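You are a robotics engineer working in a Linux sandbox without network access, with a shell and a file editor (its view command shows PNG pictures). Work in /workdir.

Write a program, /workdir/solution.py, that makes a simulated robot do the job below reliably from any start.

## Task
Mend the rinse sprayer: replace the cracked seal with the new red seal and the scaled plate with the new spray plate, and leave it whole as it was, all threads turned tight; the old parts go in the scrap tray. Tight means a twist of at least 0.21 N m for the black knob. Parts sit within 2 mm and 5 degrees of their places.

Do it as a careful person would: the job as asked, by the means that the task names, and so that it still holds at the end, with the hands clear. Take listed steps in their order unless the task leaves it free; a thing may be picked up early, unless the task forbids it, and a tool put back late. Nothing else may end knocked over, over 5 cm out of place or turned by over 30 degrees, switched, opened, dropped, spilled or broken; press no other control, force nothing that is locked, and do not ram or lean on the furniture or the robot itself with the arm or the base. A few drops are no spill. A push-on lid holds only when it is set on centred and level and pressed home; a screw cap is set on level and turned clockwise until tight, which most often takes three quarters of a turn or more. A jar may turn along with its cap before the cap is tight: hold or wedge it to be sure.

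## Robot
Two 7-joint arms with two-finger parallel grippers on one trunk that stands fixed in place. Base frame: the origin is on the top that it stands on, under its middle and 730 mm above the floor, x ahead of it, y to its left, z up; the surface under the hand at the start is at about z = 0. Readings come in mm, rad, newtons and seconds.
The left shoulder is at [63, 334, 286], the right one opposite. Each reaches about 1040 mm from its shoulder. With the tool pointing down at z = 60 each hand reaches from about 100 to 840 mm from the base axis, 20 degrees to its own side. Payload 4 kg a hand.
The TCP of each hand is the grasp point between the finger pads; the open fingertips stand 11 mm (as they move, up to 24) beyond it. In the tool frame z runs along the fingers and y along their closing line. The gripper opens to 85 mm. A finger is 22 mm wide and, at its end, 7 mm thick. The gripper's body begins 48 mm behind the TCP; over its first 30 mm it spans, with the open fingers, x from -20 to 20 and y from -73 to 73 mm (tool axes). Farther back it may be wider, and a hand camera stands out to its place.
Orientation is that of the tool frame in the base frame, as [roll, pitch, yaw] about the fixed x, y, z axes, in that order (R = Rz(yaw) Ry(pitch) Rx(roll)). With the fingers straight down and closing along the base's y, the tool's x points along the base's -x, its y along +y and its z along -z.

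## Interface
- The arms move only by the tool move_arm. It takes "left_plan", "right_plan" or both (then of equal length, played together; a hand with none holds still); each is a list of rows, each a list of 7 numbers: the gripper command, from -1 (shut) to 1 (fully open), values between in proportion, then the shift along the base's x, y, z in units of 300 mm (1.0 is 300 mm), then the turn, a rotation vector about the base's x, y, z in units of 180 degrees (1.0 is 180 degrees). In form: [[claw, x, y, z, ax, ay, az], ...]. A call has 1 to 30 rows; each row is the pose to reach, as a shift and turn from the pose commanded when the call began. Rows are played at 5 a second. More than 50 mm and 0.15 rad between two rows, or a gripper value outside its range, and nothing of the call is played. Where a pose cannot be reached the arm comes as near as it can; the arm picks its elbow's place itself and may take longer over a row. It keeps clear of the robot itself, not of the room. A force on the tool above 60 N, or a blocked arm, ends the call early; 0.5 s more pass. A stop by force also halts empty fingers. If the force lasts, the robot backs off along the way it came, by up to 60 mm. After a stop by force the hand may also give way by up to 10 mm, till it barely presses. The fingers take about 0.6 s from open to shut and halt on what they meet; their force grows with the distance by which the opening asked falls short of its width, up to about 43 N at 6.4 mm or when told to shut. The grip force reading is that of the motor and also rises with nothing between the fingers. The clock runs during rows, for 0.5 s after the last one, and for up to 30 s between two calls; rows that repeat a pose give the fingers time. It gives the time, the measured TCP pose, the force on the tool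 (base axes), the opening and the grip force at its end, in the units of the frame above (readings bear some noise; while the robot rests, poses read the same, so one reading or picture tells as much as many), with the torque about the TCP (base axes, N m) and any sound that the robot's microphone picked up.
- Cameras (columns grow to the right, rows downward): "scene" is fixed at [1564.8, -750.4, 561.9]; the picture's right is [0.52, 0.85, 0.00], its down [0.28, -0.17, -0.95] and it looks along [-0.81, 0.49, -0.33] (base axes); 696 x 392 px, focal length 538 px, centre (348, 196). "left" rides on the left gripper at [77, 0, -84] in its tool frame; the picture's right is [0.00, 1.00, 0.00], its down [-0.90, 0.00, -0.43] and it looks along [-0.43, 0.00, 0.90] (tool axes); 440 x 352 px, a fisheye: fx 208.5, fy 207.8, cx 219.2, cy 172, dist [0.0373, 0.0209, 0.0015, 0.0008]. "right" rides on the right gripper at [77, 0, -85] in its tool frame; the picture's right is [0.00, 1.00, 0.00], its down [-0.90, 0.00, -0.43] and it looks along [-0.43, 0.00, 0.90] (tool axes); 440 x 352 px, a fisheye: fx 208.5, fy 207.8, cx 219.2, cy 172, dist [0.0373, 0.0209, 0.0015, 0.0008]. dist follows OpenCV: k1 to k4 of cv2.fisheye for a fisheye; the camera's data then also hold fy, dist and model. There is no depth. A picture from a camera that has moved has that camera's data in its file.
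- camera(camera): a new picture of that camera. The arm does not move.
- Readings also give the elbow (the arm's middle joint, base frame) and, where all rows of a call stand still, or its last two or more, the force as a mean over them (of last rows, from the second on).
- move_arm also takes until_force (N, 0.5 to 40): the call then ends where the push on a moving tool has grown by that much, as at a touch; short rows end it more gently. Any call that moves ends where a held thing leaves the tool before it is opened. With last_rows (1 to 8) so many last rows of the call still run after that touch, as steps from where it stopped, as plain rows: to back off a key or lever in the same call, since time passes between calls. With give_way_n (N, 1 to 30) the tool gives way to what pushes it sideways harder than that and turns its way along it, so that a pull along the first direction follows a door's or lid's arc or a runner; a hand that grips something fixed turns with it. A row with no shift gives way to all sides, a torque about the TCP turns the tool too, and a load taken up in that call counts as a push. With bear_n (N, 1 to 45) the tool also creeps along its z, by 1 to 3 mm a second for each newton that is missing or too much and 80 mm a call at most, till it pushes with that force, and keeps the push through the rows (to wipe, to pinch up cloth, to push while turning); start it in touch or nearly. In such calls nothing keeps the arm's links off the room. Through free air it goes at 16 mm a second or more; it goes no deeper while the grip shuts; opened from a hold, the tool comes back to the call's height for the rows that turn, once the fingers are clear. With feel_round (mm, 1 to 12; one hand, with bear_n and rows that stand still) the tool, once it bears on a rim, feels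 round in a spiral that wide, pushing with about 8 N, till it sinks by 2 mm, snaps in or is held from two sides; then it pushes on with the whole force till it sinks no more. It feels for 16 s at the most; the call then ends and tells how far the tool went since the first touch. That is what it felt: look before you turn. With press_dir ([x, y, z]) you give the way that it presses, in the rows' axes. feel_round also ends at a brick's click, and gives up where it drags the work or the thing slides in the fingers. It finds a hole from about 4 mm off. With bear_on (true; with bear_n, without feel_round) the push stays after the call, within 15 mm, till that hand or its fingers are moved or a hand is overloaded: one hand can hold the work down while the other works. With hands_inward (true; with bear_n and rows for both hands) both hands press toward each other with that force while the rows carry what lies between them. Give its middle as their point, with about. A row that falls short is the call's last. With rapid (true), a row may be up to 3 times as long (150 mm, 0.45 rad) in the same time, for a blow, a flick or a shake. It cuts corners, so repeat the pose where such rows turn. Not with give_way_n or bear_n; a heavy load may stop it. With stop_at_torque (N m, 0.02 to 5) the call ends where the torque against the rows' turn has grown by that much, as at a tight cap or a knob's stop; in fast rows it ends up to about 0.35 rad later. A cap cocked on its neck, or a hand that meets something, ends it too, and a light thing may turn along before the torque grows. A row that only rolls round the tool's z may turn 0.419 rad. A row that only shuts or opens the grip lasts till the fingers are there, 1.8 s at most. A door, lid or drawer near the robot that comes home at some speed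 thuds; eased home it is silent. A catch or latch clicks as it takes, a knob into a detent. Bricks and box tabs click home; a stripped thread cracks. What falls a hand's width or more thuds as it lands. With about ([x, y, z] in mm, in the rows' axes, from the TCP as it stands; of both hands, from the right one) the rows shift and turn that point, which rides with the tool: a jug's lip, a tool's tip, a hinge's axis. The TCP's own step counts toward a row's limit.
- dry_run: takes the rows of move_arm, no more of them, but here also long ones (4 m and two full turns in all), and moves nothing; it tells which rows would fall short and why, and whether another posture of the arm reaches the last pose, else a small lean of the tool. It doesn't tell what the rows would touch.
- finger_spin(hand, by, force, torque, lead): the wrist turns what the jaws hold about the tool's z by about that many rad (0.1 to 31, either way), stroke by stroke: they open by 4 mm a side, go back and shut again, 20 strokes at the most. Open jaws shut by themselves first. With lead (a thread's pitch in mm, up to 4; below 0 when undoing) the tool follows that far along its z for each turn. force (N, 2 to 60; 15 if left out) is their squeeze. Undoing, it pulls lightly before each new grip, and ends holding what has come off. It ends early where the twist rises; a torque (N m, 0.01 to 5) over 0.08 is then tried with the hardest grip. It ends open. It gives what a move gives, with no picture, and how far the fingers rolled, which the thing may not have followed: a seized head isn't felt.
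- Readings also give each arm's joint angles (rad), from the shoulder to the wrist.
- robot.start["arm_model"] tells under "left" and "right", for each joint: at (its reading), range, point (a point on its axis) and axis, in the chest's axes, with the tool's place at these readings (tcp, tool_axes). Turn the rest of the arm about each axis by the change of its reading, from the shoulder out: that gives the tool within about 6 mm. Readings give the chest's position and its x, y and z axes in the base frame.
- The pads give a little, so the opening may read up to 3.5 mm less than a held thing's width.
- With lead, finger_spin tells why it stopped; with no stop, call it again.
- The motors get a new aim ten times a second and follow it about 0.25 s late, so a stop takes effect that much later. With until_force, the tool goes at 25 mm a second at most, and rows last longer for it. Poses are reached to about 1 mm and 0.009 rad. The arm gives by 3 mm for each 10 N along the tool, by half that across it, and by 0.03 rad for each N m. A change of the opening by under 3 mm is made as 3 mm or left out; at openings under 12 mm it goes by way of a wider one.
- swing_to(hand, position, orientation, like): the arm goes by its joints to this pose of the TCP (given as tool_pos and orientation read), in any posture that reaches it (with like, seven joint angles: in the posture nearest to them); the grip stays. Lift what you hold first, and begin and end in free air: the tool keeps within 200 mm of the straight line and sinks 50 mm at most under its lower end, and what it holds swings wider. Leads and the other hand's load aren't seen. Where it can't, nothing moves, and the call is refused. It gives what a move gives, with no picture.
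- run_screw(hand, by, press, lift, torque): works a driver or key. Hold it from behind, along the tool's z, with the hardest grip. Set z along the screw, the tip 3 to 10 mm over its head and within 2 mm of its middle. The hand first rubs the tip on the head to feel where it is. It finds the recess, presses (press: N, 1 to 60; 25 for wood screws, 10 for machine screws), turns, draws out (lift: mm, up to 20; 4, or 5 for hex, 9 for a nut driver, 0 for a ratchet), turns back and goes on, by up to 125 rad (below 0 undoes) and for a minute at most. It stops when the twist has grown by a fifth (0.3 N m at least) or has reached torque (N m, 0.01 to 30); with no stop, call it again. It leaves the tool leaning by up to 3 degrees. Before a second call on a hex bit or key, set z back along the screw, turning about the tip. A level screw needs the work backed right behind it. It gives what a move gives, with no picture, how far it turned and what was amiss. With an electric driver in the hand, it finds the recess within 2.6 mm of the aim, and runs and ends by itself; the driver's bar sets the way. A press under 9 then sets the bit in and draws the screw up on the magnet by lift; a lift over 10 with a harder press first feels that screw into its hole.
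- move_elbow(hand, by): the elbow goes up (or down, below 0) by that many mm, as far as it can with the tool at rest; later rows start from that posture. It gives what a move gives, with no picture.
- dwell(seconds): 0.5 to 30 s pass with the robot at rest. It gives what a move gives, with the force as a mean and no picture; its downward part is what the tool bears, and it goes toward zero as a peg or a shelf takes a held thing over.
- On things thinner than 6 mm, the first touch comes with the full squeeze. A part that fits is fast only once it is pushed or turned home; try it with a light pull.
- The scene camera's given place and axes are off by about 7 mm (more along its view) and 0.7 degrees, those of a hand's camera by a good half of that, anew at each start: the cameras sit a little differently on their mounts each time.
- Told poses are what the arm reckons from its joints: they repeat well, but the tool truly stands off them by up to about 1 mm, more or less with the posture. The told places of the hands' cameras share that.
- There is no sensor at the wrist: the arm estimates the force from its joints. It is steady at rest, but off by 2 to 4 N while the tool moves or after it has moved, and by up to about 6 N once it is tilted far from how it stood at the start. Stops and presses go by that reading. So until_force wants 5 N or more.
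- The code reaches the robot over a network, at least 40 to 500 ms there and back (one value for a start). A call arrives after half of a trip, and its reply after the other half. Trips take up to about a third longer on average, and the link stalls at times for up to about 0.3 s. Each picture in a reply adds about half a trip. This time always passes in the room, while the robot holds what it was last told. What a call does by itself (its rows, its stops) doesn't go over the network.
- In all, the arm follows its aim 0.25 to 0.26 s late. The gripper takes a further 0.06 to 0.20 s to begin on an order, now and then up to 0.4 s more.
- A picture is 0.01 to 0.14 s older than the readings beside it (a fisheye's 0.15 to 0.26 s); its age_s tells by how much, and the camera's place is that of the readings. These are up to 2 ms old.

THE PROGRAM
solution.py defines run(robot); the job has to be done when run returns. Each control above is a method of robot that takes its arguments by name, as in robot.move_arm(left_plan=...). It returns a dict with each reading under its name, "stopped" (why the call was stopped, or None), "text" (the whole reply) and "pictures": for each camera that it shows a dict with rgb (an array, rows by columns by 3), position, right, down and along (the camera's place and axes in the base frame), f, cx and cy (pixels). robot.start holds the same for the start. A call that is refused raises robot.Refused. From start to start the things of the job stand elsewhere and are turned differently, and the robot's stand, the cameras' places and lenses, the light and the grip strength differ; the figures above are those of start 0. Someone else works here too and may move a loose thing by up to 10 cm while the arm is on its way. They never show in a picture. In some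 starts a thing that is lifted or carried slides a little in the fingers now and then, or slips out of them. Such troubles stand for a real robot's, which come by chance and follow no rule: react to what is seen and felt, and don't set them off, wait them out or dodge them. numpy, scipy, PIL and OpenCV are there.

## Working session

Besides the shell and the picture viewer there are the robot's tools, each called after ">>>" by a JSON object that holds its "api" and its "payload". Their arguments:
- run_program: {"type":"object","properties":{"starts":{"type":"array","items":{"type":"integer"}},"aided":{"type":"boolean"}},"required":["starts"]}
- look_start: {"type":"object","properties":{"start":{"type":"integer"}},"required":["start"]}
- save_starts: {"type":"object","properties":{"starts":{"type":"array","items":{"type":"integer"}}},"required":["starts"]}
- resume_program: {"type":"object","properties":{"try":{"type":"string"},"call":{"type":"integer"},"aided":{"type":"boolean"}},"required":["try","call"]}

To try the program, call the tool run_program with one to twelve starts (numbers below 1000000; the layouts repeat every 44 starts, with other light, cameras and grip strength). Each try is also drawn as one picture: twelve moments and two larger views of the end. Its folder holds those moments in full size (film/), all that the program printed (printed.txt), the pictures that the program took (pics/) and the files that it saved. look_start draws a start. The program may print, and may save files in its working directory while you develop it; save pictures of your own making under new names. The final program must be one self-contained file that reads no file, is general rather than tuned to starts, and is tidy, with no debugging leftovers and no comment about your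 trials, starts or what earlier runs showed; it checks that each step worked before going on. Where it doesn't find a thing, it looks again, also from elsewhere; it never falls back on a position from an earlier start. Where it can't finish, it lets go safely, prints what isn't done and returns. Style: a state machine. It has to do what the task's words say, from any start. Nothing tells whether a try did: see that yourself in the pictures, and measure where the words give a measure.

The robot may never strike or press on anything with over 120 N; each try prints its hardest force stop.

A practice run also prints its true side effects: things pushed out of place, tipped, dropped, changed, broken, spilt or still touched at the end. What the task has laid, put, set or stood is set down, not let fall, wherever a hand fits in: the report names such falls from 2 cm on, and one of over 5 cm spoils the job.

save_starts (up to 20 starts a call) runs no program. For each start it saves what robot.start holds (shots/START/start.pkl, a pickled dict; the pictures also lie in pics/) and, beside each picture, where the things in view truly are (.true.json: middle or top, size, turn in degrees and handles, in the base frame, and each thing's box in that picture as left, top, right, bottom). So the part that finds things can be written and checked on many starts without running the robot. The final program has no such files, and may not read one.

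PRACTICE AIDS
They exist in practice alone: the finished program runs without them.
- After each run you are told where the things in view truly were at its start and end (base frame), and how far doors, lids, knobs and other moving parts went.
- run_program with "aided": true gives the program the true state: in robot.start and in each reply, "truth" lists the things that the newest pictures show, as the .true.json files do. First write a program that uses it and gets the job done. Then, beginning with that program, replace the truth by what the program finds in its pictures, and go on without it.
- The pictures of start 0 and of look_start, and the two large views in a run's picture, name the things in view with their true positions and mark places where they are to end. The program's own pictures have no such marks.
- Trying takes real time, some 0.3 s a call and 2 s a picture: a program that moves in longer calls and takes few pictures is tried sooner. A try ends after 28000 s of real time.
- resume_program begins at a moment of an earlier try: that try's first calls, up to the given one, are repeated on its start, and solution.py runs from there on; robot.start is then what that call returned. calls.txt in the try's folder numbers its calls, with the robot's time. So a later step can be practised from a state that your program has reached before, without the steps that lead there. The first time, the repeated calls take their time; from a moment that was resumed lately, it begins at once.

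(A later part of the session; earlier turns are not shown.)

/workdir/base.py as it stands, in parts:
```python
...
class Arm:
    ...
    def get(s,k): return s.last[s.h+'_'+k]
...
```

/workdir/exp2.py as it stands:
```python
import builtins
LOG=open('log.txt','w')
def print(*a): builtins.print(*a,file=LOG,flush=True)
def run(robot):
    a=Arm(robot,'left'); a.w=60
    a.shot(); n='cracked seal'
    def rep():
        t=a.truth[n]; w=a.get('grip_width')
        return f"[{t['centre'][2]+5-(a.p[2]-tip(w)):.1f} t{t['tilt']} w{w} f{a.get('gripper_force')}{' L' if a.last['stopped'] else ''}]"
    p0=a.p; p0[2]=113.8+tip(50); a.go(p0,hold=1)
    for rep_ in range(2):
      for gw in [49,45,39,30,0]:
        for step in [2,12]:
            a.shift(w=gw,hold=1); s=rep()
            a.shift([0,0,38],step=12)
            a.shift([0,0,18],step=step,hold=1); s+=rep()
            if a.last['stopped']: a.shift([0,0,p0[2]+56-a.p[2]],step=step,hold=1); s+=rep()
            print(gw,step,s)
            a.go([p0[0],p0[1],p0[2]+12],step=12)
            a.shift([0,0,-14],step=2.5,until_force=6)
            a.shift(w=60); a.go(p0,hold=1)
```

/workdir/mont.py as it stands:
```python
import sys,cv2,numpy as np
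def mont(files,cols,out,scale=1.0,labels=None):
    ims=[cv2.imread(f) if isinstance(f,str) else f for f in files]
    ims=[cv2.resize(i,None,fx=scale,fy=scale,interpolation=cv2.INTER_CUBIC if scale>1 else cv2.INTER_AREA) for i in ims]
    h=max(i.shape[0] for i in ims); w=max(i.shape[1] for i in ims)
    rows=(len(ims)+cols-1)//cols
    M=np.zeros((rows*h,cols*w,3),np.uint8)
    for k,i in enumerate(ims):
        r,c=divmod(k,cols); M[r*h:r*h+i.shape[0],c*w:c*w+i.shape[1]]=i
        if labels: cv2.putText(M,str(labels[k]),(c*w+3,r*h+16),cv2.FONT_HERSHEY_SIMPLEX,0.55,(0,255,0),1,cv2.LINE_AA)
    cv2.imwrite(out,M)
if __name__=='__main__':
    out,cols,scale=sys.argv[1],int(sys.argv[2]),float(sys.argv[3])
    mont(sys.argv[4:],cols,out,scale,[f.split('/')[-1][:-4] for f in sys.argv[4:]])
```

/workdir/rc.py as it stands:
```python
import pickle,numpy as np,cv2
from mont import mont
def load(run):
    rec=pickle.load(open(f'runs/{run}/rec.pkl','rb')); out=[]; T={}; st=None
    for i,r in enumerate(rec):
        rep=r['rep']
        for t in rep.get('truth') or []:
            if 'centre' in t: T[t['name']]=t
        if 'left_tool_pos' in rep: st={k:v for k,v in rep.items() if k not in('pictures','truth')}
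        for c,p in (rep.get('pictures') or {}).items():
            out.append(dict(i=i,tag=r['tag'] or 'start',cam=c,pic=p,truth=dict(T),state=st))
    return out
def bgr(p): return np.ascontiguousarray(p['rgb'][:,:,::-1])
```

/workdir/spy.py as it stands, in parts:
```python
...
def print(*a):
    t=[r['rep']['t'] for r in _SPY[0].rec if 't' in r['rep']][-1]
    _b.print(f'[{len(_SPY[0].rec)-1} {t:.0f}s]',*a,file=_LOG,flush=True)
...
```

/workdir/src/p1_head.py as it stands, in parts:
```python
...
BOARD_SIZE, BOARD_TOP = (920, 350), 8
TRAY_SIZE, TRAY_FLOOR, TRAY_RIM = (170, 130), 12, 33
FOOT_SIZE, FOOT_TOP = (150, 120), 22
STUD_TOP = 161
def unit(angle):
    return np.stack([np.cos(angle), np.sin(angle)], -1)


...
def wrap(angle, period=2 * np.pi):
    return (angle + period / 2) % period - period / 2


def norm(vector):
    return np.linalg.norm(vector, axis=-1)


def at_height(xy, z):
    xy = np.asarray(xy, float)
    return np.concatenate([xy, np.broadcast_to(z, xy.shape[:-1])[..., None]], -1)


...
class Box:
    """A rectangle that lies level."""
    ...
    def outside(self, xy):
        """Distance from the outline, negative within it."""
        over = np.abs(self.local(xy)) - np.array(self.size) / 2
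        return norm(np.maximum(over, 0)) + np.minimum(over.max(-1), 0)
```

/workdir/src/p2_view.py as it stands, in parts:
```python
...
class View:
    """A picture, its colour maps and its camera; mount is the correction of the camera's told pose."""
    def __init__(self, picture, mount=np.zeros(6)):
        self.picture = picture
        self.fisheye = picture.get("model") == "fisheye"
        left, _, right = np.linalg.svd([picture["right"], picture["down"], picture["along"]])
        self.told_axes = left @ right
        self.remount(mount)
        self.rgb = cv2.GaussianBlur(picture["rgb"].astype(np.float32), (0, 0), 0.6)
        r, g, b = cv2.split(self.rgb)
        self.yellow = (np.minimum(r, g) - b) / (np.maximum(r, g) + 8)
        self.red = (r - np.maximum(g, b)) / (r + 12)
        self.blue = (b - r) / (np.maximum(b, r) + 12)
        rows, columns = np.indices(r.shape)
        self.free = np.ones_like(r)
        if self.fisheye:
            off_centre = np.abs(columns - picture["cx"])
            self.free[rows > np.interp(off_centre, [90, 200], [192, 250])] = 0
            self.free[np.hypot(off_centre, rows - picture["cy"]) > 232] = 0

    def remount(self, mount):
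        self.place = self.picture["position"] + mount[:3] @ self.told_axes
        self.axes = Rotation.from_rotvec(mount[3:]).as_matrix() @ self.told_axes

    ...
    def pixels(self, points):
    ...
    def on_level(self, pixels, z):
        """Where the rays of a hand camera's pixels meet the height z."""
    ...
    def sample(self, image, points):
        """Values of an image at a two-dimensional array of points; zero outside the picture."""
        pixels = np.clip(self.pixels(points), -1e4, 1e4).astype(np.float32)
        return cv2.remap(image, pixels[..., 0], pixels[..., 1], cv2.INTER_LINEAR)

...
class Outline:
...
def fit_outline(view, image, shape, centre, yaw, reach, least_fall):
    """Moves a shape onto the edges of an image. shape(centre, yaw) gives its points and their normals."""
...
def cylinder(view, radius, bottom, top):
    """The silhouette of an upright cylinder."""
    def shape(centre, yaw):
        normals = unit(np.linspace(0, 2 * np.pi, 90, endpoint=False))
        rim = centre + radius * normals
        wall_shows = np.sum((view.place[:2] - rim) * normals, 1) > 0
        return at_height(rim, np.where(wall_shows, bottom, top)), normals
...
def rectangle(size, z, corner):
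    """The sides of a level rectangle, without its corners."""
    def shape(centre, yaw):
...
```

```bash
cd /workdir; cat > t_ax.py <<'E'
import sys,time,pickle
exec(open('src/p1_head.py').read()+open('src/p2_view.py').read())
from rc import load
np.set_printoptions(precision=1,suppress=True,linewidth=200,floatmode='fixed',sign='+')
M=pickle.load(open('mounts.pkl','rb'))
for st in M:
    S=load(f'011_start{st}'); out=[]
    for tag,f in [('top blue guard ring',('blue',29,135,147)),('top scaled plate',('rgb',25,123,135)),('top cracked seal',('rgb',25,113,123)),('top bare',('yellow',16,113,122)),('done red seal',('red',25,113,123)),('done blue guard ring',('blue',29,135,147))]:
        s=[s for s in S if s['tag']==tag][0]; v=View(s['pic'],M[st]); T=s['truth']['rinse sprayer']; c=np.array(T['centre'][:2])
        foot=fit_outline(v,-v.yellow,rectangle(FOOT_SIZE,FOOT_TOP,6),c,np.radians(T['yaw']),8,0.06)
        top=fit_outline(v,getattr(v,f[0]),cylinder(v,*f[1:]),c,0,4,0.08 if f[0]!='rgb' else 15)
        if not out: out.append(f'{st} foot-T {foot.centre-c}')
        out.append(f'{top.centre-foot.centre}{top.growth:+.1f}/{top.support:.1f}')
    print(*out)
for st in M:
    S=load(f'011_start{st}'); out=[]
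    for n,f in [('red seal',('red',25,8,18)),('spray plate',('rgb',25,20,20)),('blue guard ring',('blue',29,8,20)),('black knob',('dark',13.7,18,33))]:
      for k in('far ','near '):
        s=[s for s in S if s['tag']==k+n][0]; v=View(s['pic'],M[st]); v.dark=-v.yellow; T=s['truth'][n]; c=np.array(T['centre'][:2])
        top=fit_outline(v,getattr(v,f[0]),cylinder(v,*f[1:]),c,0,4,0.08 if f[0]!='rgb' else 15)
        out.append(f'{top.centre-c}{top.growth:+.1f}/{top.support:.1f}')
    print(st,*out)
E
python3 t_ax.py
```

```text
45 foot-T [+0.4 +1.4] [-0.6 -0.7]+0.2/0.8 [-0.7 -0.2]+0.8/0.9 [-0.5 -0.4]+0.7/1.0 [-0.1 -0.4]+0.6/0.7 [+0.6 +0.4]+0.3/0.9 [+1.0 -0.5]+0.2/0.9
48 foot-T [+0.4 -0.7] [+0.2 -0.2]+0.1/0.9 [-0.4 +0.5]+0.9/1.0 [-0.5 +0.2]+0.8/1.0 [+0.1 -0.2]+0.8/0.6 [+0.4 +0.6]+0.5/1.0 [+0.8 -1.0]+0.1/0.9
49 foot-T [-2.1 +0.7] [+0.1 -0.1]-0.1/0.9 [-0.1 +0.1]+0.7/1.0 [-0.3 -0.6]+0.6/1.0 [+0.7 -0.5]+0.6/1.0 [+0.7 +0.4]+0.3/1.0 [+0.8 -0.1]-0.1/0.8
50 foot-T [+1.8 +1.2] [-0.2 +0.1]-0.0/0.9 [-0.9 +0.4]+0.7/0.9 [+0.2 -0.7]+0.6/0.9 [+0.8 -0.1]+0.7/0.6 [-0.1 -0.2]+0.4/0.9 [+0.2 -0.5]+0.3/0.8
52 foot-T [+0.1 +1.9] [+0.0 -0.1]+0.1/0.8 [+0.4 -0.7]+0.9/1.0 [+0.5 -0.9]+0.7/1.0 [-0.4 -1.0]+0.5/0.8 [-0.2 -2.3]+0.0/0.0 [-3.9 -1.2]-1.2/0.1
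54 foot-T [+0.0 +0.1] [+0.1 +0.4]-0.1/0.8 [+0.9 -0.2]+0.8/0.9 [+0.1 -0.3]+0.6/0.9 [-0.1 -0.1]+0.9/0.9 [-0.7 -0.6]+0.6/0.9 [+0.5 -1.2]+0.1/0.9
56 foot-T [-0.6 +1.0] [+0.7 -0.4]-0.2/0.9 [+0.4 +0.7]+1.8/0.4 [+0.4 +0.2]+0.8/1.0 [+0.5 +0.1]+0.8/0.8 [+0.5 -0.6]+0.5/1.0 [-0.9 +4.6]+3.2/0.2
58 foot-T [-2.1 +0.7] [+0.0 -0.2]+0.0/0.9 [-0.2 +0.4]+0.7/1.0 [-0.0 +0.3]+0.7/1.0 [-0.2 -0.1]+1.1/0.8 [+0.5 -0.8]+0.5/1.0 [+0.2 +0.1]+0.1/0.8
64 foot-T [-0.6 +0.6] [+0.2 +0.1]+0.0/0.8 [-0.4 -0.6]+0.8/1.0 [+0.1 -0.4]+0.5/1.0 [+0.1 -0.4]+0.4/0.6 [+0.7 +0.1]+0.4/1.0 [+0.9 +0.3]+0.1/0.8
69 foot-T [-0.6 -0.5] [+0.1 -0.3]+0.1/1.0 [+0.9 +0.3]+0.9/1.0 [+0.8 -0.2]+0.8/1.0 [+0.1 +0.2]+0.6/1.0 [-0.1 -0.7]+0.5/1.0 [-0.2 +0.3]+0.2/1.0
73 foot-T [-0.8 +0.2] [+0.3 +0.0]+0.1/0.9 [-0.0 -0.7]+0.8/1.0 [+0.3 -1.3]+0.7/1.0 [+0.4 -0.2]+0.8/1.0 [+1.7 -0.9]+0.0/0.0 [+1.4 -0.3]+0.0/0.8
77 foot-T [-0.5 -1.0] [+0.1 +0.1]-0.1/1.0 [+0.7 -0.2]+0.8/0.9 [+0.6 +0.0]+0.6/0.9 [+0.2 +0.1]+0.7/0.6 [+0.2 +0.4]+0.4/0.9 [+0.9 +0.2]+0.1/1.0
45 [-0.5 -0.0]+0.8/1.0 [-0.5 +0.4]+0.7/0.9 [-0.1 +0.7]+0.9/1.0 [-0.5 +0.6]+0.4/0.8 [-0.2 -0.3]+0.4/1.0 [-0.4 -0.2]+0.4/1.0 [-0.3 -0.0]-0.9/1.0 [+1.4 +0.6]-2.1/0.5
48 [+0.1 -0.4]+0.7/1.0 [+0.3 -0.4]+0.9/1.0 [+0.8 -1.3]+1.1/0.9 [+0.4 -0.9]+0.6/0.7 [+0.9 -0.0]+0.3/1.0 [+0.5 -1.4]+0.4/1.0 [+0.7 -0.9]-0.8/1.0 [+2.2 -0.2]-2.3/0.6
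49 [-2.1 -0.4]+0.6/1.0 [-2.1 -0.1]+0.8/1.0 [-1.5 +0.7]+1.0/0.9 [-1.6 -0.6]+0.3/0.8 [-1.9 +0.5]+0.2/1.0 [-1.9 -0.3]+0.1/1.0 [-1.6 +1.1]-0.9/1.0 [-2.3 +1.8]-2.3/0.5
50 [+0.4 -0.0]+0.5/0.9 [+1.0 +0.4]+0.6/1.0 [-0.4 +0.5]+0.9/0.9 [+1.0 +0.5]+0.5/0.8 [-0.1 +0.5]+0.5/1.0 [+0.3 +0.1]+0.4/0.9 [+0.5 +0.6]-1.2/1.0 [+1.5 +1.2]-2.3/0.6
52 [-1.0 +2.0]+0.9/1.0 [-1.3 +1.9]+1.0/1.0 [-0.9 +2.5]+1.0/1.0 [-1.1 +1.5]+1.0/0.9 [+0.5 +1.0]+0.2/1.0 [+0.2 +0.4]+0.2/0.9 [+0.3 +2.4]-1.1/1.0 [-1.3 -0.9]-2.6/0.5
54 [+0.9 -0.6]+0.7/1.0 [+0.5 -0.3]+0.8/1.0 [+0.3 +0.3]+1.0/1.0 [+0.8 +0.1]+0.5/0.8 [+1.5 +0.2]+0.1/1.0 [+0.7 +0.4]+0.1/0.9 [+0.7 -0.4]-0.9/1.0 [-0.8 +0.8]-2.0/0.5
56 [+0.0 +1.0]+0.8/1.0 [-0.7 +0.4]+1.0/1.0 [-0.1 +0.7]+0.9/1.0 [-0.8 +0.5]+0.8/0.9 [-0.1 +0.2]+2.7/1.0 [-4.5 -4.7]+4.4/0.8 [+0.4 +0.2]-0.8/1.0 [-0.3 +1.8]-2.4/0.4
58 [+0.4 +0.3]+0.9/1.0 [+0.1 +0.4]+0.8/1.0 [-1.6 +0.6]+0.8/1.0 [-1.2 +0.0]+0.6/0.9 [-1.9 -0.5]+0.3/1.0 [-1.3 -0.9]+0.2/0.9 [-1.2 +0.7]-0.9/1.0 [+0.7 +1.2]-2.3/0.5
64 [+0.1 +0.7]+0.8/1.0 [-0.7 +0.5]+0.9/1.0 [-0.5 +0.3]+1.0/1.0 [-0.5 +0.7]+0.8/1.0 [-0.5 +0.8]+0.1/1.0 [-0.4 +0.9]+0.1/0.9 [+0.2 +0.4]-1.0/1.0 [-1.2 -0.4]-1.8/0.5
69 [+0.8 +0.5]+0.9/1.0 [-0.3 -0.4]+0.8/1.0 [-0.1 -0.1]+0.8/1.0 [+0.1 -0.5]+0.6/0.9 [-0.9 -0.8]+0.2/1.0 [-0.3 -1.2]+0.2/0.9 [-0.6 -0.4]-1.1/1.0 [-0.0 +1.7]-2.8/0.6
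73 [-1.0 +0.4]+1.1/1.0 [-1.3 -0.7]+0.9/1.0 [-0.6 +0.4]+0.9/1.0 [-1.1 -0.6]+0.6/0.8 [-0.3 +0.6]+0.2/1.0 [+0.4 +1.0]+0.4/0.9 [-1.0 +0.8]-1.0/1.0 [-1.1 +1.4]-1.2/0.6
77 [+0.2 -1.7]+0.9/1.0 [-0.6 -0.6]+0.6/1.0 [-0.3 -0.5]+1.0/0.9 [-0.8 -0.8]+0.3/0.7 [-0.6 +0.9]+0.3/1.0 [-0.7 +1.3]+0.4/1.0 [-0.5 +1.0]-0.7/1.0 [+0.5 +1.1]-1.1/0.6
```

```bash
cd /workdir; cat > t_y.py <<'E'
import sys,time,pickle
exec(open('src/p1_head.py').read()+open('src/p2_view.py').read())
from rc import load
np.set_printoptions(precision=2,suppress=True,linewidth=200,floatmode='fixed')
M=pickle.load(open('mounts.pkl','rb'))
def ann(v,img,c,z,r0,r1):
    P=at_height(np.array(c[:2])+np.linspace(r0,r1,5)[:,None,None]*unit(np.linspace(0,6.28,48))[None],z)
    return v.sample(img,P).reshape(240,-1)
for st in M:
    S=load(f'011_start{st}'); out=[]
    for tag,z in [('top scaled plate',135),('top cracked seal',123),('top bare',118),('done red seal',123),('done spray plate',135),('done blue guard ring',140)]:
        s=[s for s in S if s['tag']==tag][0]; v=View(s['pic'],M[st]); c=s['truth']['rinse sprayer']['centre']
        m=lambda img,a,b,zz=z: np.median(ann(v,img,c,zz,a,b))
        out.append(f"{m(v.yellow,7,15):.2f} {m(v.yellow,19,24):.2f} {m(v.red,19,24):.2f} {m(v.rgb[...,1],19,24):3.0f} |")
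    y=v.yellow[:190][v.yellow[:190]>0.3]
    print(st,*out,'%.2f'%np.median(y),np.median(v.rgb[:190][v.yellow[:190]>0.3],0).astype(int))
d=[]
for st in range(44):
    T={t['name']:t for t in __import__('json').load(open(f'shots/{st}/pics/000_scene.true.json'))['things'] if 'centre' in t} if False else None
    s=pickle.load(open(f'shots/{st}/start.pkl','rb'))
    import json; T={}
    for c in('scene','left','right'):
        j=json.load(open(f'shots/{st}/pics/000_{c}.true.json')); j=j if isinstance(j,list) else j.get('things') or list(j.values())[0]
        T.update({t['name']:t for t in j if 'centre' in t})
    if 'yellow prep board' in T:
        b=Box(np.array(T['yellow prep board']['centre'][:2]),np.radians(T['yellow prep board']['yaw']),BOARD_SIZE)
        d.append([-b.outside(np.array(T[n]['centre'][:2])) if n in T else 999 for n in('red seal','spray plate','rinse sprayer')])
print(np.sort(np.array(d),0)[:6].T,len(d))
E
python3 t_y.py
```

```text
45 0.16 0.15 0.07 168 | 0.30 0.09 0.19  70 | 0.32 -0.00 -0.00 254 | 0.26 0.07 0.52  89 | 0.00 -0.00 -0.00 254 | -0.13 -0.03 -0.02 157 | 0.47 [250 218  96]
48 0.19 0.17 0.05 146 | 0.21 0.07 0.14  70 | 0.17 -0.00 -0.00 254 | 0.22 0.04 0.46  88 | -0.00 -0.00 -0.01 241 | -0.11 -0.02 -0.03 184 | 0.48 [172 152  66]
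49 0.24 0.23 0.11 116 | 0.32 0.16 0.20  54 | 0.26 -0.01 -0.01 248 | 0.33 0.09 0.50  69 | 0.00 0.00 0.00 254 | -0.04 -0.01 -0.01 159 | 0.49 [162 135  50]
50 0.17 0.15 0.02 132 | 0.33 0.07 0.12  56 | 0.28 -0.04 -0.04 230 | 0.33 0.05 0.48  71 | -0.04 -0.04 -0.04 242 | -0.18 -0.11 -0.11 124 | 0.48 [177 158  71]
52 0.20 0.19 0.11 139 | 0.33 0.11 0.19  59 | 0.30 0.01 0.01 250 | 0.24 0.01 0.02 243 | 0.00 0.00 0.00 255 | 0.00 0.00 0.01 138 | 0.46 [167 137  56]
54 0.21 0.20 0.12 148 | 0.31 0.13 0.22  64 | 0.30 0.01 0.03 224 | 0.33 0.09 0.53  74 | 0.02 0.01 0.03 233 | -0.06 0.00 0.03 135 | 0.46 [213 175  74]
56 -1.10 -0.96 -1.26  57 | 0.30 0.17 0.21  56 | 0.24 0.00 0.00 253 | 0.30 0.09 0.50  69 | 0.31 0.09 0.49  83 | 0.29 0.08 0.47  89 | 0.50 [173 143  53]
58 0.21 0.20 0.09 163 | 0.22 0.15 0.20  68 | 0.17 0.01 0.00 246 | 0.23 0.10 0.51  89 | 0.01 0.00 0.00 249 | -0.06 -0.01 -0.00 135 | 0.48 [202 168  68]
64 0.22 0.21 0.10 133 | 0.33 0.14 0.20  68 | 0.29 0.00 0.00 254 | 0.36 0.08 0.50  77 | 0.00 0.00 0.00 254 | -0.06 -0.00 -0.00 202 | 0.48 [183 153  61]
69 0.24 0.23 0.10 124 | 0.46 0.15 0.20  48 | 0.40 0.00 0.00 254 | 0.44 0.09 0.52  65 | 0.00 0.00 0.00 254 | -0.08 -0.01 -0.01 162 | 0.49 [160 135  52]
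73 0.22 0.21 0.13 127 | 0.29 0.14 0.22  65 | 0.21 0.00 0.00 255 | 0.19 0.00 0.00 254 | 0.01 0.01 0.01 244 | -0.04 -0.00 0.00 197 | 0.47 [181 148  59]
77 0.19 0.17 0.05 141 | 0.30 0.09 0.15  68 | 0.27 -0.00 -0.00 219 | 0.31 0.06 0.50  70 | -0.01 -0.01 -0.01 217 | -0.16 -0.04 -0.04 144 | 0.47 [196 168  72]
[[ 12.37  13.00  21.00  22.00  27.36  30.75]
 [ 15.00  19.00  21.00  57.00  60.45  63.98]
 [ 97.63  99.00 101.00 101.00 104.00 110.00]] 32
```

```bash
cd /workdir; python3 - <<'E'
import pickle
exec(open('src/p1_head.py').read()+open('src/p2_view.py').read())
from rc import *
ims=[];lab=[]
for st in [45,48,50,52,54,58,73,77]:
    S=load(f'011_start{st}')
    for tag in ['high','far spray plate','near spray plate','set black knob','far black knob','set blue guard ring']:
        s=[s for s in S if s['tag']==tag][0]; v=View(s['pic'])
        y=v.yellow; o=np.zeros(y.shape+(3,),np.uint8)
        o[y>0.2]=(255,0,0); o[y>0.28]=(0,0,255); o[y>0.34]=(0,160,255); o[y>0.40]=(0,255,255)
        ims.append(o[:240]); lab.append(f'{st} {tag}')
mont(ims,6,'v/a.png',0.7,lab)
E
```

```text
(no output)
```

View /workdir/v/a.png

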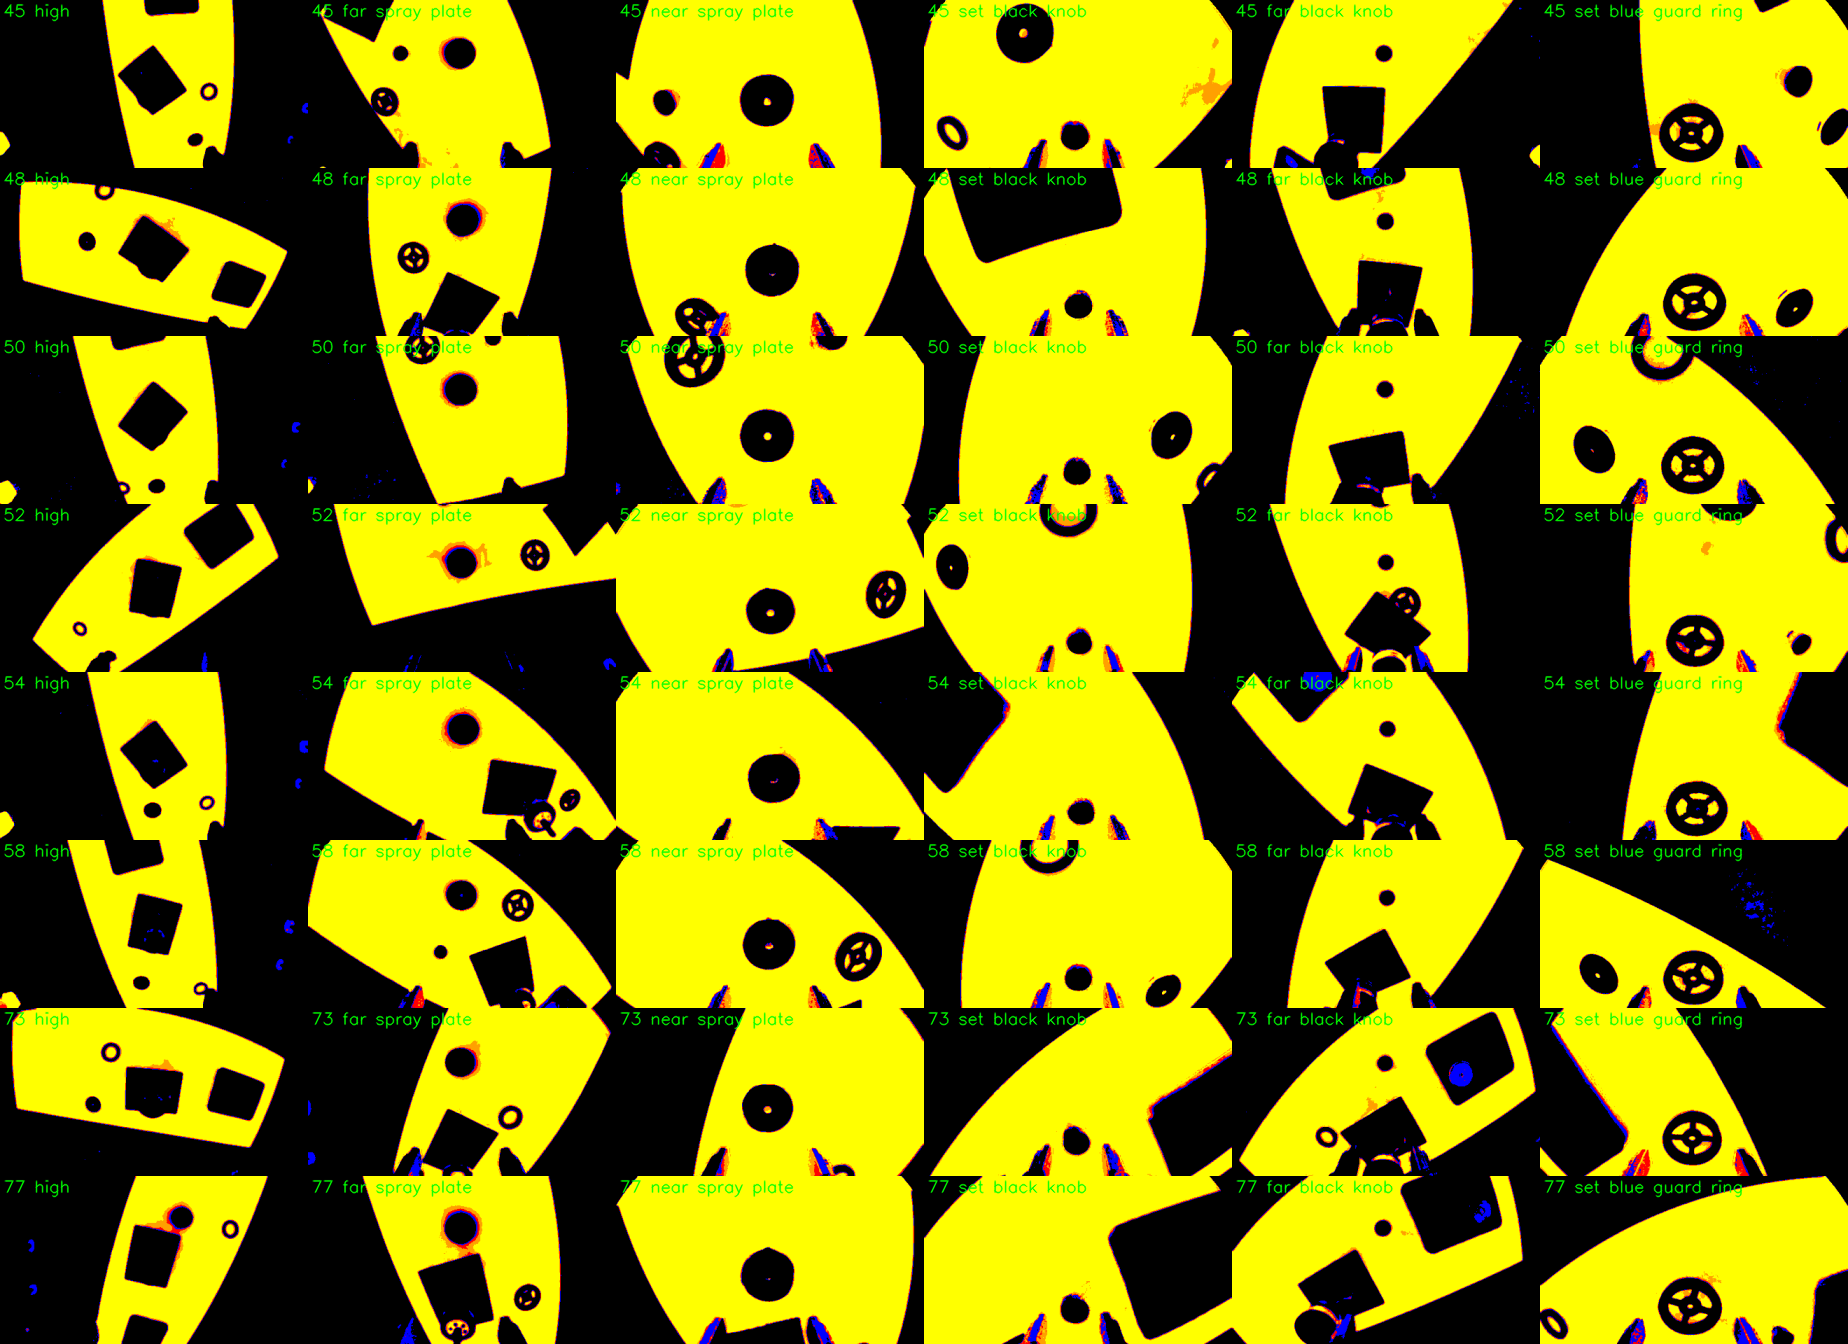

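```bash
cd /workdir; cat >> src/p1_head.py <<'E'

@dataclass(frozen=True)
class Part:
    """A round part, and how the fingers take it."""
    name: str
    colour: str       # the map of a View on which it stands out
    radius: float
    bore: float       # radius of what shows through it
    height: float
    seat: float       # height of its underside on the sprayer
    tips: float       # height of the fingertips over its underside
    opening: float    # of the fingers as they come and go
    squeeze: float    # the opening asked to hold it
    width: tuple      # range of the opening read while it is held
    aside: float = 0  # of its middle from the TCP, along the closing line


KNOB = Part("black knob", "plain", 13.3, 0, 25, 140, 10.5, 44, 0, (24, 31))
RING = Part("blue guard ring", "blue", 29.3, 23, 12, 135, 5.5, 17, 0, (5, 12), aside=24.6)
OLD_PLATE = Part("scaled plate", "plain", 26, 0, 12, 123, 2, 68, 0, (48, 55))
OLD_SEAL = Part("cracked seal", "plain", 26, 17, 10, 113, 1.5, 68, 30, (27, 55))
NEW_SEAL = Part("red seal", "red", 26, 17, 10, 113, 1.5, 68, 45, (40, 55))
NEW_PLATE = Part("spray plate", "plain", 26, 0, 12, 123, 2, 68, 0, (48, 55))

E
python3 - <<'E'
s=open('/workdir/src/p2_view.py').read()
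s=s.replace("""        rows, columns = np.indices(r.shape)
""","""        self.plain = -self.yellow
        self.is_yellow, self.is_red, self.is_blue = (
            np.clip(0.5 + 8 * (image - level), 0, 1)
            for image, level in ((self.yellow, 0.31), (self.red, 0.36), (self.blue, 0.45)))
        self.is_plain = (1 - self.is_yellow) * (1 - self.is_red) * (1 - self.is_blue)
        rows, columns = np.indices(r.shape)
""")
s+='''

def grid(centre, half, step):
    """A square of places round a centre; x runs along the columns."""
    span = np.arange(-half, half + 1e-6, step)
    return np.stack(np.meshgrid(centre[0] + span, centre[1] + span), -1)


def mean_over(values, known, stencil):
    """At each place, the mean of the known values under a stencil, and the share that is known."""
    stencil = (stencil / stencil.sum()).astype(np.float32)
    total, share = (cv2.filter2D(image.astype(np.float32), -1, stencil, borderType=cv2.BORDER_CONSTANT)
                    for image in (values * known, known))
    return total / np.maximum(share, 1e-3), share


def contrast(values, known, inner, outer):
    """How much higher the values are under one stencil than under another; zero where too little is known."""
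    (within, share), (round_it, outer_share) = (mean_over(values, known, s) for s in (inner, outer))
    return (within - round_it) * np.clip(share / 0.5, 0, 1) * np.clip(outer_share / 0.3, 0, 1)


def best_box(places, values, known, size, allowed):
    """The rectangle of a given size that stands out most, and its contrast."""
    step = places[0, 1, 0] - places[0, 0, 0]
    stencil = grid((0, 0), step * np.ceil((np.hypot(*size) / 2 + 25) / step), step)
    best, best_score = None, 0
    for yaw in np.radians(np.arange(0, 180, 3)):
        gap = Box(np.zeros(2), yaw, size).outside(stencil)
        score = contrast(values, known, (gap < 0) & (gap > -30), (gap > 0) & (gap < 25)) * allowed
        if score.max() > best_score:
            best, best_score = Box(places.reshape(-1, 2)[score.argmax()], yaw, size), score.max()
    return best, best_score


def best_disc(places, values, known, part, allowed):
    """The place where a part's disc or ring stands out most, and its contrast."""
    step = places[0, 1, 0] - places[0, 0, 0]
    radii = norm(grid((0, 0), step * np.ceil((part.radius + 14) / step), step))
    inner = (radii >= part.bore) & (radii < part.radius)
    score = contrast(values, known, inner, (radii > part.radius + 3) & (radii < part.radius + 13)) * allowed
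    return places.reshape(-1, 2)[score.argmax()], score.max()


def fit_part(view, part, centre, bottom, reach=6):
    """The outline of a part that lies level with its underside at a given height."""
    top = bottom + part.height
    if part.colour != "plain":
        return fit_outline(view, getattr(view, part.colour), cylinder(view, part.radius, bottom, top),
                           centre, 0, reach, 0.08)
    face = cylinder(view, part.radius, top, top)
    return fit_outline(view, view.plain, face, centre, 0, reach, 0.06)


def spoke_yaw(view, centre, bottom):
    """The direction of the guard ring's spokes, up to quarter turns."""
    angles = np.radians(np.arange(360))
    places = centre + np.linspace(12, 18, 7)[:, None, None] * unit(angles)
    blue = view.sample(view.blue, at_height(places, bottom + 4)).mean(0)
    folded = np.median(blue.reshape(4, 90), 0)
    nearby = np.abs(wrap(angles[:90, None] - angles[:90], np.pi / 2))
    peak = angles[((nearby < 0.13) @ folded).argmax()]
    offsets = wrap(angles[:90] - peak, np.pi / 2)
    weights = np.maximum(folded - (folded.max() + np.median(folded)) / 2, 0) * (np.abs(offsets) < 0.25)
    return peak + weights @ offsets / (weights.sum() + 1e-9)


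def calibrate(views, foot):
    """The mount that makes views of the whole sprayer agree, and how well they then do, in pixels."""
    guess = np.array([0, 0, 0, 0, 0, 0, *foot.centre, foot.yaw, 0, 0], float)
    for reach in (14, 4):
        seen = []
        for view in views:
            view.remount(guess[:6])
            seen.append((view, fit_part(view, RING, guess[6:8], RING.seat, reach),
                         fit_outline(view, view.plain, rectangle(FOOT_SIZE, FOOT_TOP, 6),
                                     guess[6:8], guess[8], reach, 0.06)))

        def errors(x):
            parts = [x[:3] / 8, x[3:6] / 0.016]
            for view, ring, plate in seen:
                view.remount(x[:6])
                per_mm = view.picture["f"] / (view.place[2] - np.array([RING.seat + RING.height, FOOT_TOP]))
                off_ring = norm(view.on_level(ring.pixels, ring.heights) - x[6:8]) - RING.radius
                off_foot = Box(x[6:8], x[8], FOOT_SIZE).outside(view.on_level(plate.pixels, plate.heights))
                parts += [off_ring * per_mm[0] - x[9], off_foot * per_mm[1] - x[10]]
            return np.concatenate(parts)

        fit = least_squares(errors, guess, loss="soft_l1", f_scale=0.4,
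                            x_scale=[1, 1, 1, 0.01, 0.01, 0.01, 1, 1, 0.01, 1, 1])
        guess = fit.x
    support = min(min(ring.support, plate.support) for _, ring, plate in seen)
    return guess[:6], float(np.std(fit.fun)) if support > 0.3 else np.inf

'''
open('/workdir/src/p2_view.py','w').write(s)
E
cat > src/p3_bench.py <<'E'

class Bench:
    """What is known of the work place."""

    def __init__(self):
        self.board = self.tray = self.foot = None
        self.leaflet_side = 0
        self.lying = {}  # loose part: the middle of its underside

    def find_board(self, views):
        places = grid((500, 0), 720, 8)
        points = at_height(places, BOARD_TOP)
        seen = np.array([view.sample(view.free, points) for view in views])
        yellow = np.max([view.sample(view.is_yellow * view.free, points) for view in views], 0)
        board, score = best_box(places, yellow, seen.max(0), BOARD_SIZE, 1)
        if score > 0.45:
            self.board = board
        return score > 0.45

    def fit_board(self, view):
        """Refines the board from an overview, and tells by the brightness beside it where the leaflet stands."""
        edge = fit_outline(view, view.yellow, rectangle(BOARD_SIZE, BOARD_TOP, 15),
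                           self.board.centre, self.board.yaw, 30, 0.04)
        if edge.support > 0.3:
            self.board = Box(edge.centre, edge.yaw, BOARD_SIZE)

    def hidden(self, view, places, z):
        """Places at a height that the sprayer's body hides."""
        hidden = np.zeros(places.shape[:-1], bool)
        body = Box(self.foot.centre, self.foot.yaw, (64, 0))
        for level in np.arange(FOOT_TOP, min(STUD_TOP + 10, view.place[2]), 12):
            ray = places + (view.place[:2] - places) * (level - z) / (view.place[2] - z)
            hidden |= body.outside(ray) < 26 if level < 105 else norm(ray - body.centre) < 32
        return hidden

    def find_sprayer(self, view):
        """Finds the whole sprayer by its guard ring."""
        places = grid(self.board.centre, 480, 3)
        points = at_height(places, RING.seat + RING.height)
        centre, score = best_disc(places, view.sample(view.is_blue, points), view.sample(view.free, points),
                                  RING, self.board.outside(places) < -30)
        return score > 0.3 and self.find_foot(view, centre, 25)

    def find_box(self, view, size, z, near, radius, other):
        places = grid(near, radius + 130, 5)
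        points = at_height(places, z)
        known = view.sample(view.free, points) * (self.board.outside(places) < 0)
        allowed = (norm(places - near) < radius) & (self.board.outside(places) < -40)
        if other:
            allowed &= other.outside(places) > 40
        box, score = best_box(places, 1 - view.sample(view.is_yellow, points), known, size, allowed)
        return box if score > 0.55 else None

    def fit_box(self, view, box, z, corner):
        edge = fit_outline(view, view.plain, rectangle(box.size, z, corner), box.centre, box.yaw, 9, 0.06)
        good = edge.support > 0.45 and abs(edge.growth) < 3.5
        return Box(edge.centre, edge.yaw, box.size) if good else None

    def find_foot(self, view, near, radius):
        foot = self.find_box(view, FOOT_SIZE, FOOT_TOP, near, radius, self.tray)
        foot = foot and self.fit_box(view, foot, FOOT_TOP, 6)
        if foot and self.foot:
            foot.yaw = self.foot.yaw + wrap(foot.yaw - self.foot.yaw, np.pi)
        self.foot = foot or self.foot
        return bool(foot)

    def find_tray(self, view, near, radius):
        tray = self.find_box(view, TRAY_SIZE, TRAY_RIM, near, radius, self.foot)
        tray = tray and self.fit_box(view, tray, TRAY_RIM, 16)
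        self.tray = tray or self.tray
        return bool(tray)

    def spot(self, view, part, near, radius):
        """Where a loose part shows in a view, or None."""
        z = BOARD_TOP + part.height
        places = grid(near, radius + 45, 2)
        points = at_height(places, z)
        known = view.sample(view.free, points) * ~self.hidden(view, places, z)
        if part.colour == "plain":
            towards = view.place[:2] - places
            known *= self.board.outside(places - towards * part.height / (view.place[2] - z)) < -4
            known *= self.foot.outside(places) > 4
            known *= self.tray.outside(places) > 4
            known *= self.tray.outside(places + towards * (TRAY_RIM - z) / (view.place[2] - z)) > 4
            for other, place in self.lying.items():
                if other is not part:
                    known *= norm(places - place[:2]) > other.radius + 6
        allowed = (norm(places - near) < radius) & (self.board.outside(places) < 5)
        values = view.sample(getattr(view, "is_" + part.colour), points)
        centre, score = best_disc(places, values, known, part, allowed)
        self.score = score
        return centre if score > (0.65 if part.colour == "plain" else 0.3) else None

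E
cat > t_find.py <<'E'
import sys,time,pickle,json
exec(''.join(open(f'src/{f}.py').read() for f in('p1_head','p2_view','p3_bench')))
from rc import load
np.set_printoptions(precision=1,suppress=True,linewidth=200,floatmode='fixed',sign='+')
if __name__=='__main__':
  out=[]
  for st in range(44):
    s=pickle.load(open(f'shots/{st}/start.pkl','rb')); T={}
    for c in('scene','left','right'):
        j=json.load(open(f'shots/{st}/pics/000_{c}.true.json')); j=j if isinstance(j,list) else j.get('things') or list(j.values())[0]
        T.update({t['name']:t for t in j if 'centre' in t})
    t=T['scrap tray']; yaw=np.radians(t['yaw']); c=np.array(t['centre'][:2])+300*unit(yaw)
    b=Bench(); t0=time.time(); ok=b.find_board([View(p) for p in s['pictures'].values()])
    out.append(f"{st}:{norm(b.board.centre-c):.0f},{np.degrees(wrap(b.board.yaw-yaw,np.pi)):.0f}" if ok else f'{st}:FAIL')
  print(*out,time.time()-t0)
E
python3 t_find.py
```

```text
Traceback (most recent call last):
  File "/workdir/t_find.py", line 12, in <module>
    t=T['scrap tray']; yaw=np.radians(t['yaw']); c=np.array(t['centre'][:2])+300*unit(yaw)
      ~^^^^^^^^^^^^^^
KeyError: 'scrap tray'
```

```bash
cd /workdir; sed -i "s/T.update({t\['name'\]:t for t in j if 'centre' in t})/T.update({t['name']:t for t in j})/; s/c=np.array(t\['centre'\]\[:2\])+300/c=np.array((t.get('centre') or t['top'])[:2])+300/" t_find.py; python3 t_find.py
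```

```text
0:2,0 1:14,0 2:2,3 3:12,0 4:29,0 5:2,0 6:2,0 7:8,0 8:3,0 9:13,0 10:10,0 11:2,0 12:3,0 13:7,0 14:21,0 15:3,0 16:9,0 17:9,0 18:12,1 19:6,1 20:8,0 21:33,0 22:6,0 23:6,0 24:13,3 25:11,0 26:8,0 27:6,0 28:11,1 29:7,0 30:37,0 31:25,0 32:12,0 33:5,0 34:2,0 35:8,0 36:10,0 37:6,0 38:13,0 39:8,0 40:2,0 41:11,-1 42:2,0 43:14,3 0.5784051418304443
```

```bash
cd /workdir; cat > an4.py <<'E'
import pickle,sys,numpy as np
from scipy.spatial.transform import Rotation as Rot
np.set_printoptions(precision=2,suppress=True,linewidth=200)
for s in sys.argv[1:]:
    rec=pickle.load(open(f'runs/{s}/rec.pkl','rb'))
    h='left' if sum('left_plan' in r['kw'] for r in rec)>20 else 'right'
    get=lambda rep:(np.array(rep[h+'_tool_pos']),Rot.from_euler('xyz',rep[h+'_orientation']))
    p,R=get(rec[0]['rep']); E=[]
    for i,r in enumerate(rec):
        if h+'_plan' not in r['kw']: continue
        row=np.array(r['kw'][h+'_plan'][-1]); p=p+row[1:4]*300; R=Rot.from_rotvec(row[4:]*np.pi)*R
        m,Rm=get(r['rep'])
        if r['rep']['stopped'] or 'bear_n' in r['kw']: p,R=m,Rm; continue
        E.append((i,np.linalg.norm(row[1:4]*300),*(m-p),*((Rm*R.inv()).as_rotvec()*1000)))
    E=np.array(E); print(s,'mean',E[:,2:].mean(0),'sd',E[:,2:].std(0))
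    if s==sys.argv[1]: print(E[(E[:,0]>117)&(E[:,0]<160)].round(1))
E
python3 an4.py 011_start69 011_start45 011_start77 011_start58 011_start49 | cut -c1-150
```

```text
011_start69 mean [-0.07  0.17  0.06  0.   -0.43 -0.11] sd [0.47 0.59 0.67 3.26 3.26 2.97]
[[119.  176.6   0.7  -1.1  -0.6  -2.9  -1.8   4.5]
 [121.   47.    0.   -1.1   0.2  -2.9  -5.9   4. ]
 [122.  133.8  -0.   -0.2   0.3  -0.6  -1.2   1.5]
 [124.   30.5  -0.3  -0.1  -0.4   3.8   3.2   1. ]
 [125.   36.3   0.1  -0.7   0.3  -2.2   1.1  -1.5]
 [126.    0.    0.6  -0.5   1.4  -2.2   1.1  -1.5]
 [127.   30.   -0.1  -0.3   0.1   2.4  -1.7   0.5]
 [129.  143.5  -0.   -0.1  -0.3   1.   -6.5  -0. ]
 [130.  222.9   0.4   0.4   0.1   3.5  -1.2   2.8]
 [132.   78.7   0.7  -0.3  -0.4   0.4   0.6   4.7]
 [134.   30.    1.   -0.2  -0.5   1.4   2.3   4.7]
 [138.    0.    0.   -0.1  -0.1   0.    0.    0. ]
 [139.   53.2  -0.4   0.6   0.1  -3.   -5.2   1. ]
 [140.   77.4  -0.7   1.2  -0.3  -4.7  -8.8  -1. ]
 [142.   79.   -0.5  -0.   -0.9  -1.7  -4.8  -1. ]
 [143.   61.2  -0.4   0.2  -0.4   0.9  -0.7  -2.4]
 [145.   46.8  -0.4   0.3   0.1   5.3   2.4  -5.9]
 [146.  133.5  -0.9   0.2   0.    6.9  -1.4  -0.3]
 [148.   30.5   0.    0.6  -0.2   2.4   2.7  -3.8]
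 [149.   36.8  -0.8   0.8  -0.3   3.9  -1.1  -0.2]
 [150.    0.   -0.7   0.6   0.5   5.9  -1.3  -0.2]
 [151.   30.   -0.2   0.5  -0.4   7.2   0.5  -0.2]
 [153.  144.2  -0.4   0.9   0.6   7.1  -0.1  -5.7]
 [154.  128.   -1.    1.1  -0.4  -1.5  -7.3  -1.9]
 [156.   79.   -0.2   1.1  -0.3  -6.3  -4.4  -3. ]
 [158.   30.   -0.3   0.3  -0.3  -5.3  -2.7  -3. ]]
011_start45 mean [ 0.03  0.19 -0.07  1.3   0.76 -0.13] sd [0.51 0.4  0.63 3.32 3.81 2.65]
011_start77 mean [-0.21 -0.04 -1.01  0.66 -0.6   0.29] sd [0.76 0.48 4.99 3.97 3.57 3.74]
011_start58 mean [-0.44  0.36  0.31 -0.89 -0.33 -8.4 ] sd [ 2.34  1.59  1.51  3.31  3.84 70.17]
011_start49 mean [ 0.06  0.14 -0.07 -0.56  0.91 -0.17] sd [0.59 0.49 0.52 3.44 3.6  2.7 ]
```

```bash
cd /workdir; python3 - <<'E'
import pickle,numpy as np
for s,h,rng in [('011_start58','left',range(13,27)),('011_start77','right',range(13,21))]:
    rec=pickle.load(open(f'runs/{s}/rec.pkl','rb')); print(s)
    for i in rng:
        p=rec[i]['rep']
        if 't' in p and h+'_elbow' in p: print(i,p['t'],p[h+'_tool_pos'],np.round(p[h+'_joint angles'],2),np.round(p[h+'_elbow']),p['stopped'],[k for k in p if 'short' in k or 'note' in k])
M=rec[0]['rep']['arm_model']
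print([(j['range']) for j in M['left']['joints']] if 'joints' in M['left'] else M['left'])
E
grep -n "finger_spin\|stop_at_torque\|a.roll" exp1.py exp2.py | cut -c1-220; grep -n "finger_spin\|stop_at_torque\|a.roll" runs/007_start7/solution.py | cut -c1-220
```

```text
011_start58
13 28.3 [655.6, 186.6, 194.9] [ 2.91 -1.26  1.47  1.01  1.35  1.82  1.71] [450. 410. 422.] None []
14 29.9 [656.3, 187.2, 174.4] [ 2.9  -1.28  1.48  1.04  1.36  1.79  1.7 ] [453. 415. 410.] None []
15 31.3 [655.9, 187.9, 174.7] [ 2.9  -1.28  1.48  1.04  1.36  1.79  1.7 ] [453. 415. 411.] None []
16 36.8 [655.6, 186.9, 175.6] [ 2.97 -0.98  2.18  1.04  0.76  1.44 -2.69] [405. 373. 523.] None []
17 38.1 [656.4, 187.7, 175.4] [ 2.97 -0.98  2.18  1.04  0.76  1.44 -2.68] [405. 373. 523.] None []
18 43.7 [656.1, 187.3, 175.2] [ 2.89 -1.25  1.56  1.04  1.29  1.74  1.72] [447. 416. 426.] None []
19 45.1 [656.0, 188.0, 175.3] [ 2.89 -1.25  1.56  1.04  1.29  1.74  1.72] [447. 416. 426.] None []
20 50.6 [655.6, 187.0, 176.1] [ 2.98 -0.98  2.21  1.03  0.74  1.43 -2.68] [404. 370. 525.] None []
21 52.2 [656.5, 187.5, 175.9] [ 2.98 -0.98  2.21  1.03  0.74  1.44 -2.67] [404. 370. 525.] None []
22 57.7 [655.6, 187.2, 176.6] [ 2.9  -1.24  1.57  1.03  1.28  1.74  1.72] [447. 413. 429.] None []
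23 59.3 [656.2, 187.9, 176.6] [ 2.9  -1.24  1.57  1.03  1.28  1.74  1.72] [447. 413. 429.] None []
24 64.8 [655.9, 186.6, 177.4] [ 3.   -0.96  2.26  1.03  0.69  1.42 -2.65] [401. 363. 531.] None []
25 66.2 [656.7, 187.4, 177.2] [ 3.   -0.96  2.26  1.02  0.69  1.42 -2.65] [401. 363. 531.] None []
26 71.8 [656.8, 187.7, 176.8] [ 2.9  -1.24  1.58  1.03  1.27  1.74  1.73] [447. 414. 430.] None []
011_start77
13 22.4 [609.4, -131.1, 195.3] [ 0.88  1.15  1.6   1.16 -1.19  1.76 -1.64] [314. -39. 453.] None []
14 23.7 [608.8, -130.9, 174.3] [ 0.9   1.17  1.58  1.2  -1.2   1.72 -1.62] [313. -33. 444.] None []
15 24.9 [609.0, -131.1, 174.4] [ 0.9   1.17  1.58  1.2  -1.2   1.72 -1.62] [313. -33. 443.] None []
16 29.7 [608.9, -132.2, 174.9] [ 0.18  0.78 -0.35  1.16  0.26  1.23  2.13] [ 352. -284.  586.] None []
17 31.5 [609.0, -132.2, 174.9] [ 0.18  0.78 -0.35  1.16  0.26  1.23  2.15] [ 351. -284.  586.] None []
18 36.3 [609.1, -131.1, 175.0] [ 0.71  0.83  0.77  1.19 -0.56  1.32 -1.94] [ 303. -130.  565.] None []
19 37.5 [609.0, -130.9, 174.9] [ 0.71  0.84  0.77  1.19 -0.56  1.32 -1.94] [ 304. -130.  565.] None []
20 42.3 [609.3, -132.2, 175.6] [ 0.11  0.82 -0.51  1.15  0.39  1.27  2.05] [ 363. -304.  576.] None []
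{'at': [0.42115, 0.40527, -0.27, 1.16326, 0.10402, 1.58563, 2.474], 'range': [[-3.05433, 3.05433], [-2.19911, 2.19911], [-3.05433, 3.05433], [0.03491, 2.53073], [-3.05433, 3.05433], [-2.04204, 2.04204], [-3.05433, 3.05433]], 'point': [[60.0, 330.0, -128.3], [62.2, 334.9, 0.0], [140.5, 306.8, 193.4], [212.2, 267.9, 387.4], [371.8, 133.8, 391.3], [454.8, 68.0, 392.9], [454.7, 67.6, 225.5]], 'axis': [[0.0, 0.0, -1.0], [0.4088, 0.9126, 0.0], [0.3598, -0.1612, 0.919], [0.6178, 0.7793, -0.1052], [0.7846, -0.6199, 0.0154], [0.6199, 0.7847, -0.0013], [-0.0004, -0.0014, -1.0]], 'slides': [False, False, False, False, False, False, False], 'tcp': [454.6, 67.4, 83.4], 'tool_axes': [[-1.0, 0.0011, 0.0004], [0.0011, 1.0, -0.0014], [-0.0004, -0.0014, -1.0]]}
exp1.py:19:        a.shift(w=20); a.roll(4.2,1.25*4.2/6.283); a.log('roll')
exp1.py:24:        a.shift(w=38); a.go([*c,174+1.25*4.2/6.283*(i+1)],az-2.1) if i%4==3 else a.roll(-4.2)
exp1.py:114:        r=a.roll(-4.2,-1.25*4.2/6.283,step=0.2 if i>=8 else 0.41,stop_at_torque=0.2); a.log('tighten')
exp1.py:117:        a.shift(w=38); a.roll(az+2.1-a.psi)
exp1.py:118:    a.shift(w=38); a.roll(az+0.8-a.psi)
exp1.py:120:        r=a.note(robot.finger_spin(hand=h,by=1.5,force=40,lead=1.25,torque=tq)); a.log('spin'); print({k:v for k,v in r.items() if not k.startswith(('left_','right_','chest')) and k not in('text','truth')})
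80:        a.shift(w=20); a.roll(4.2,1.25*4.2/6.283); a.log('roll')
85:        a.shift(w=38); a.go([*c,174+1.25*4.2/6.283*(i+1)],az-2.1) if i%4==3 else a.roll(-4.2)
175:        r=a.roll(-4.2,-1.25*4.2/6.283,step=0.2 if i>=8 else 0.41,stop_at_torque=0.2); a.log('tighten')
178:        a.shift(w=38); a.roll(az+2.1-a.psi)
179:    a.shift(w=38); a.roll(az+0.8-a.psi)
181:        r=a.note(robot.finger_spin(hand=h,by=1.5,force=40,lead=1.25,torque=tq)); a.log('spin'); print({k:v for k,v in r.items() if not k.startswith(('left_','right_','chest')) and k not in('text','truth')})
```

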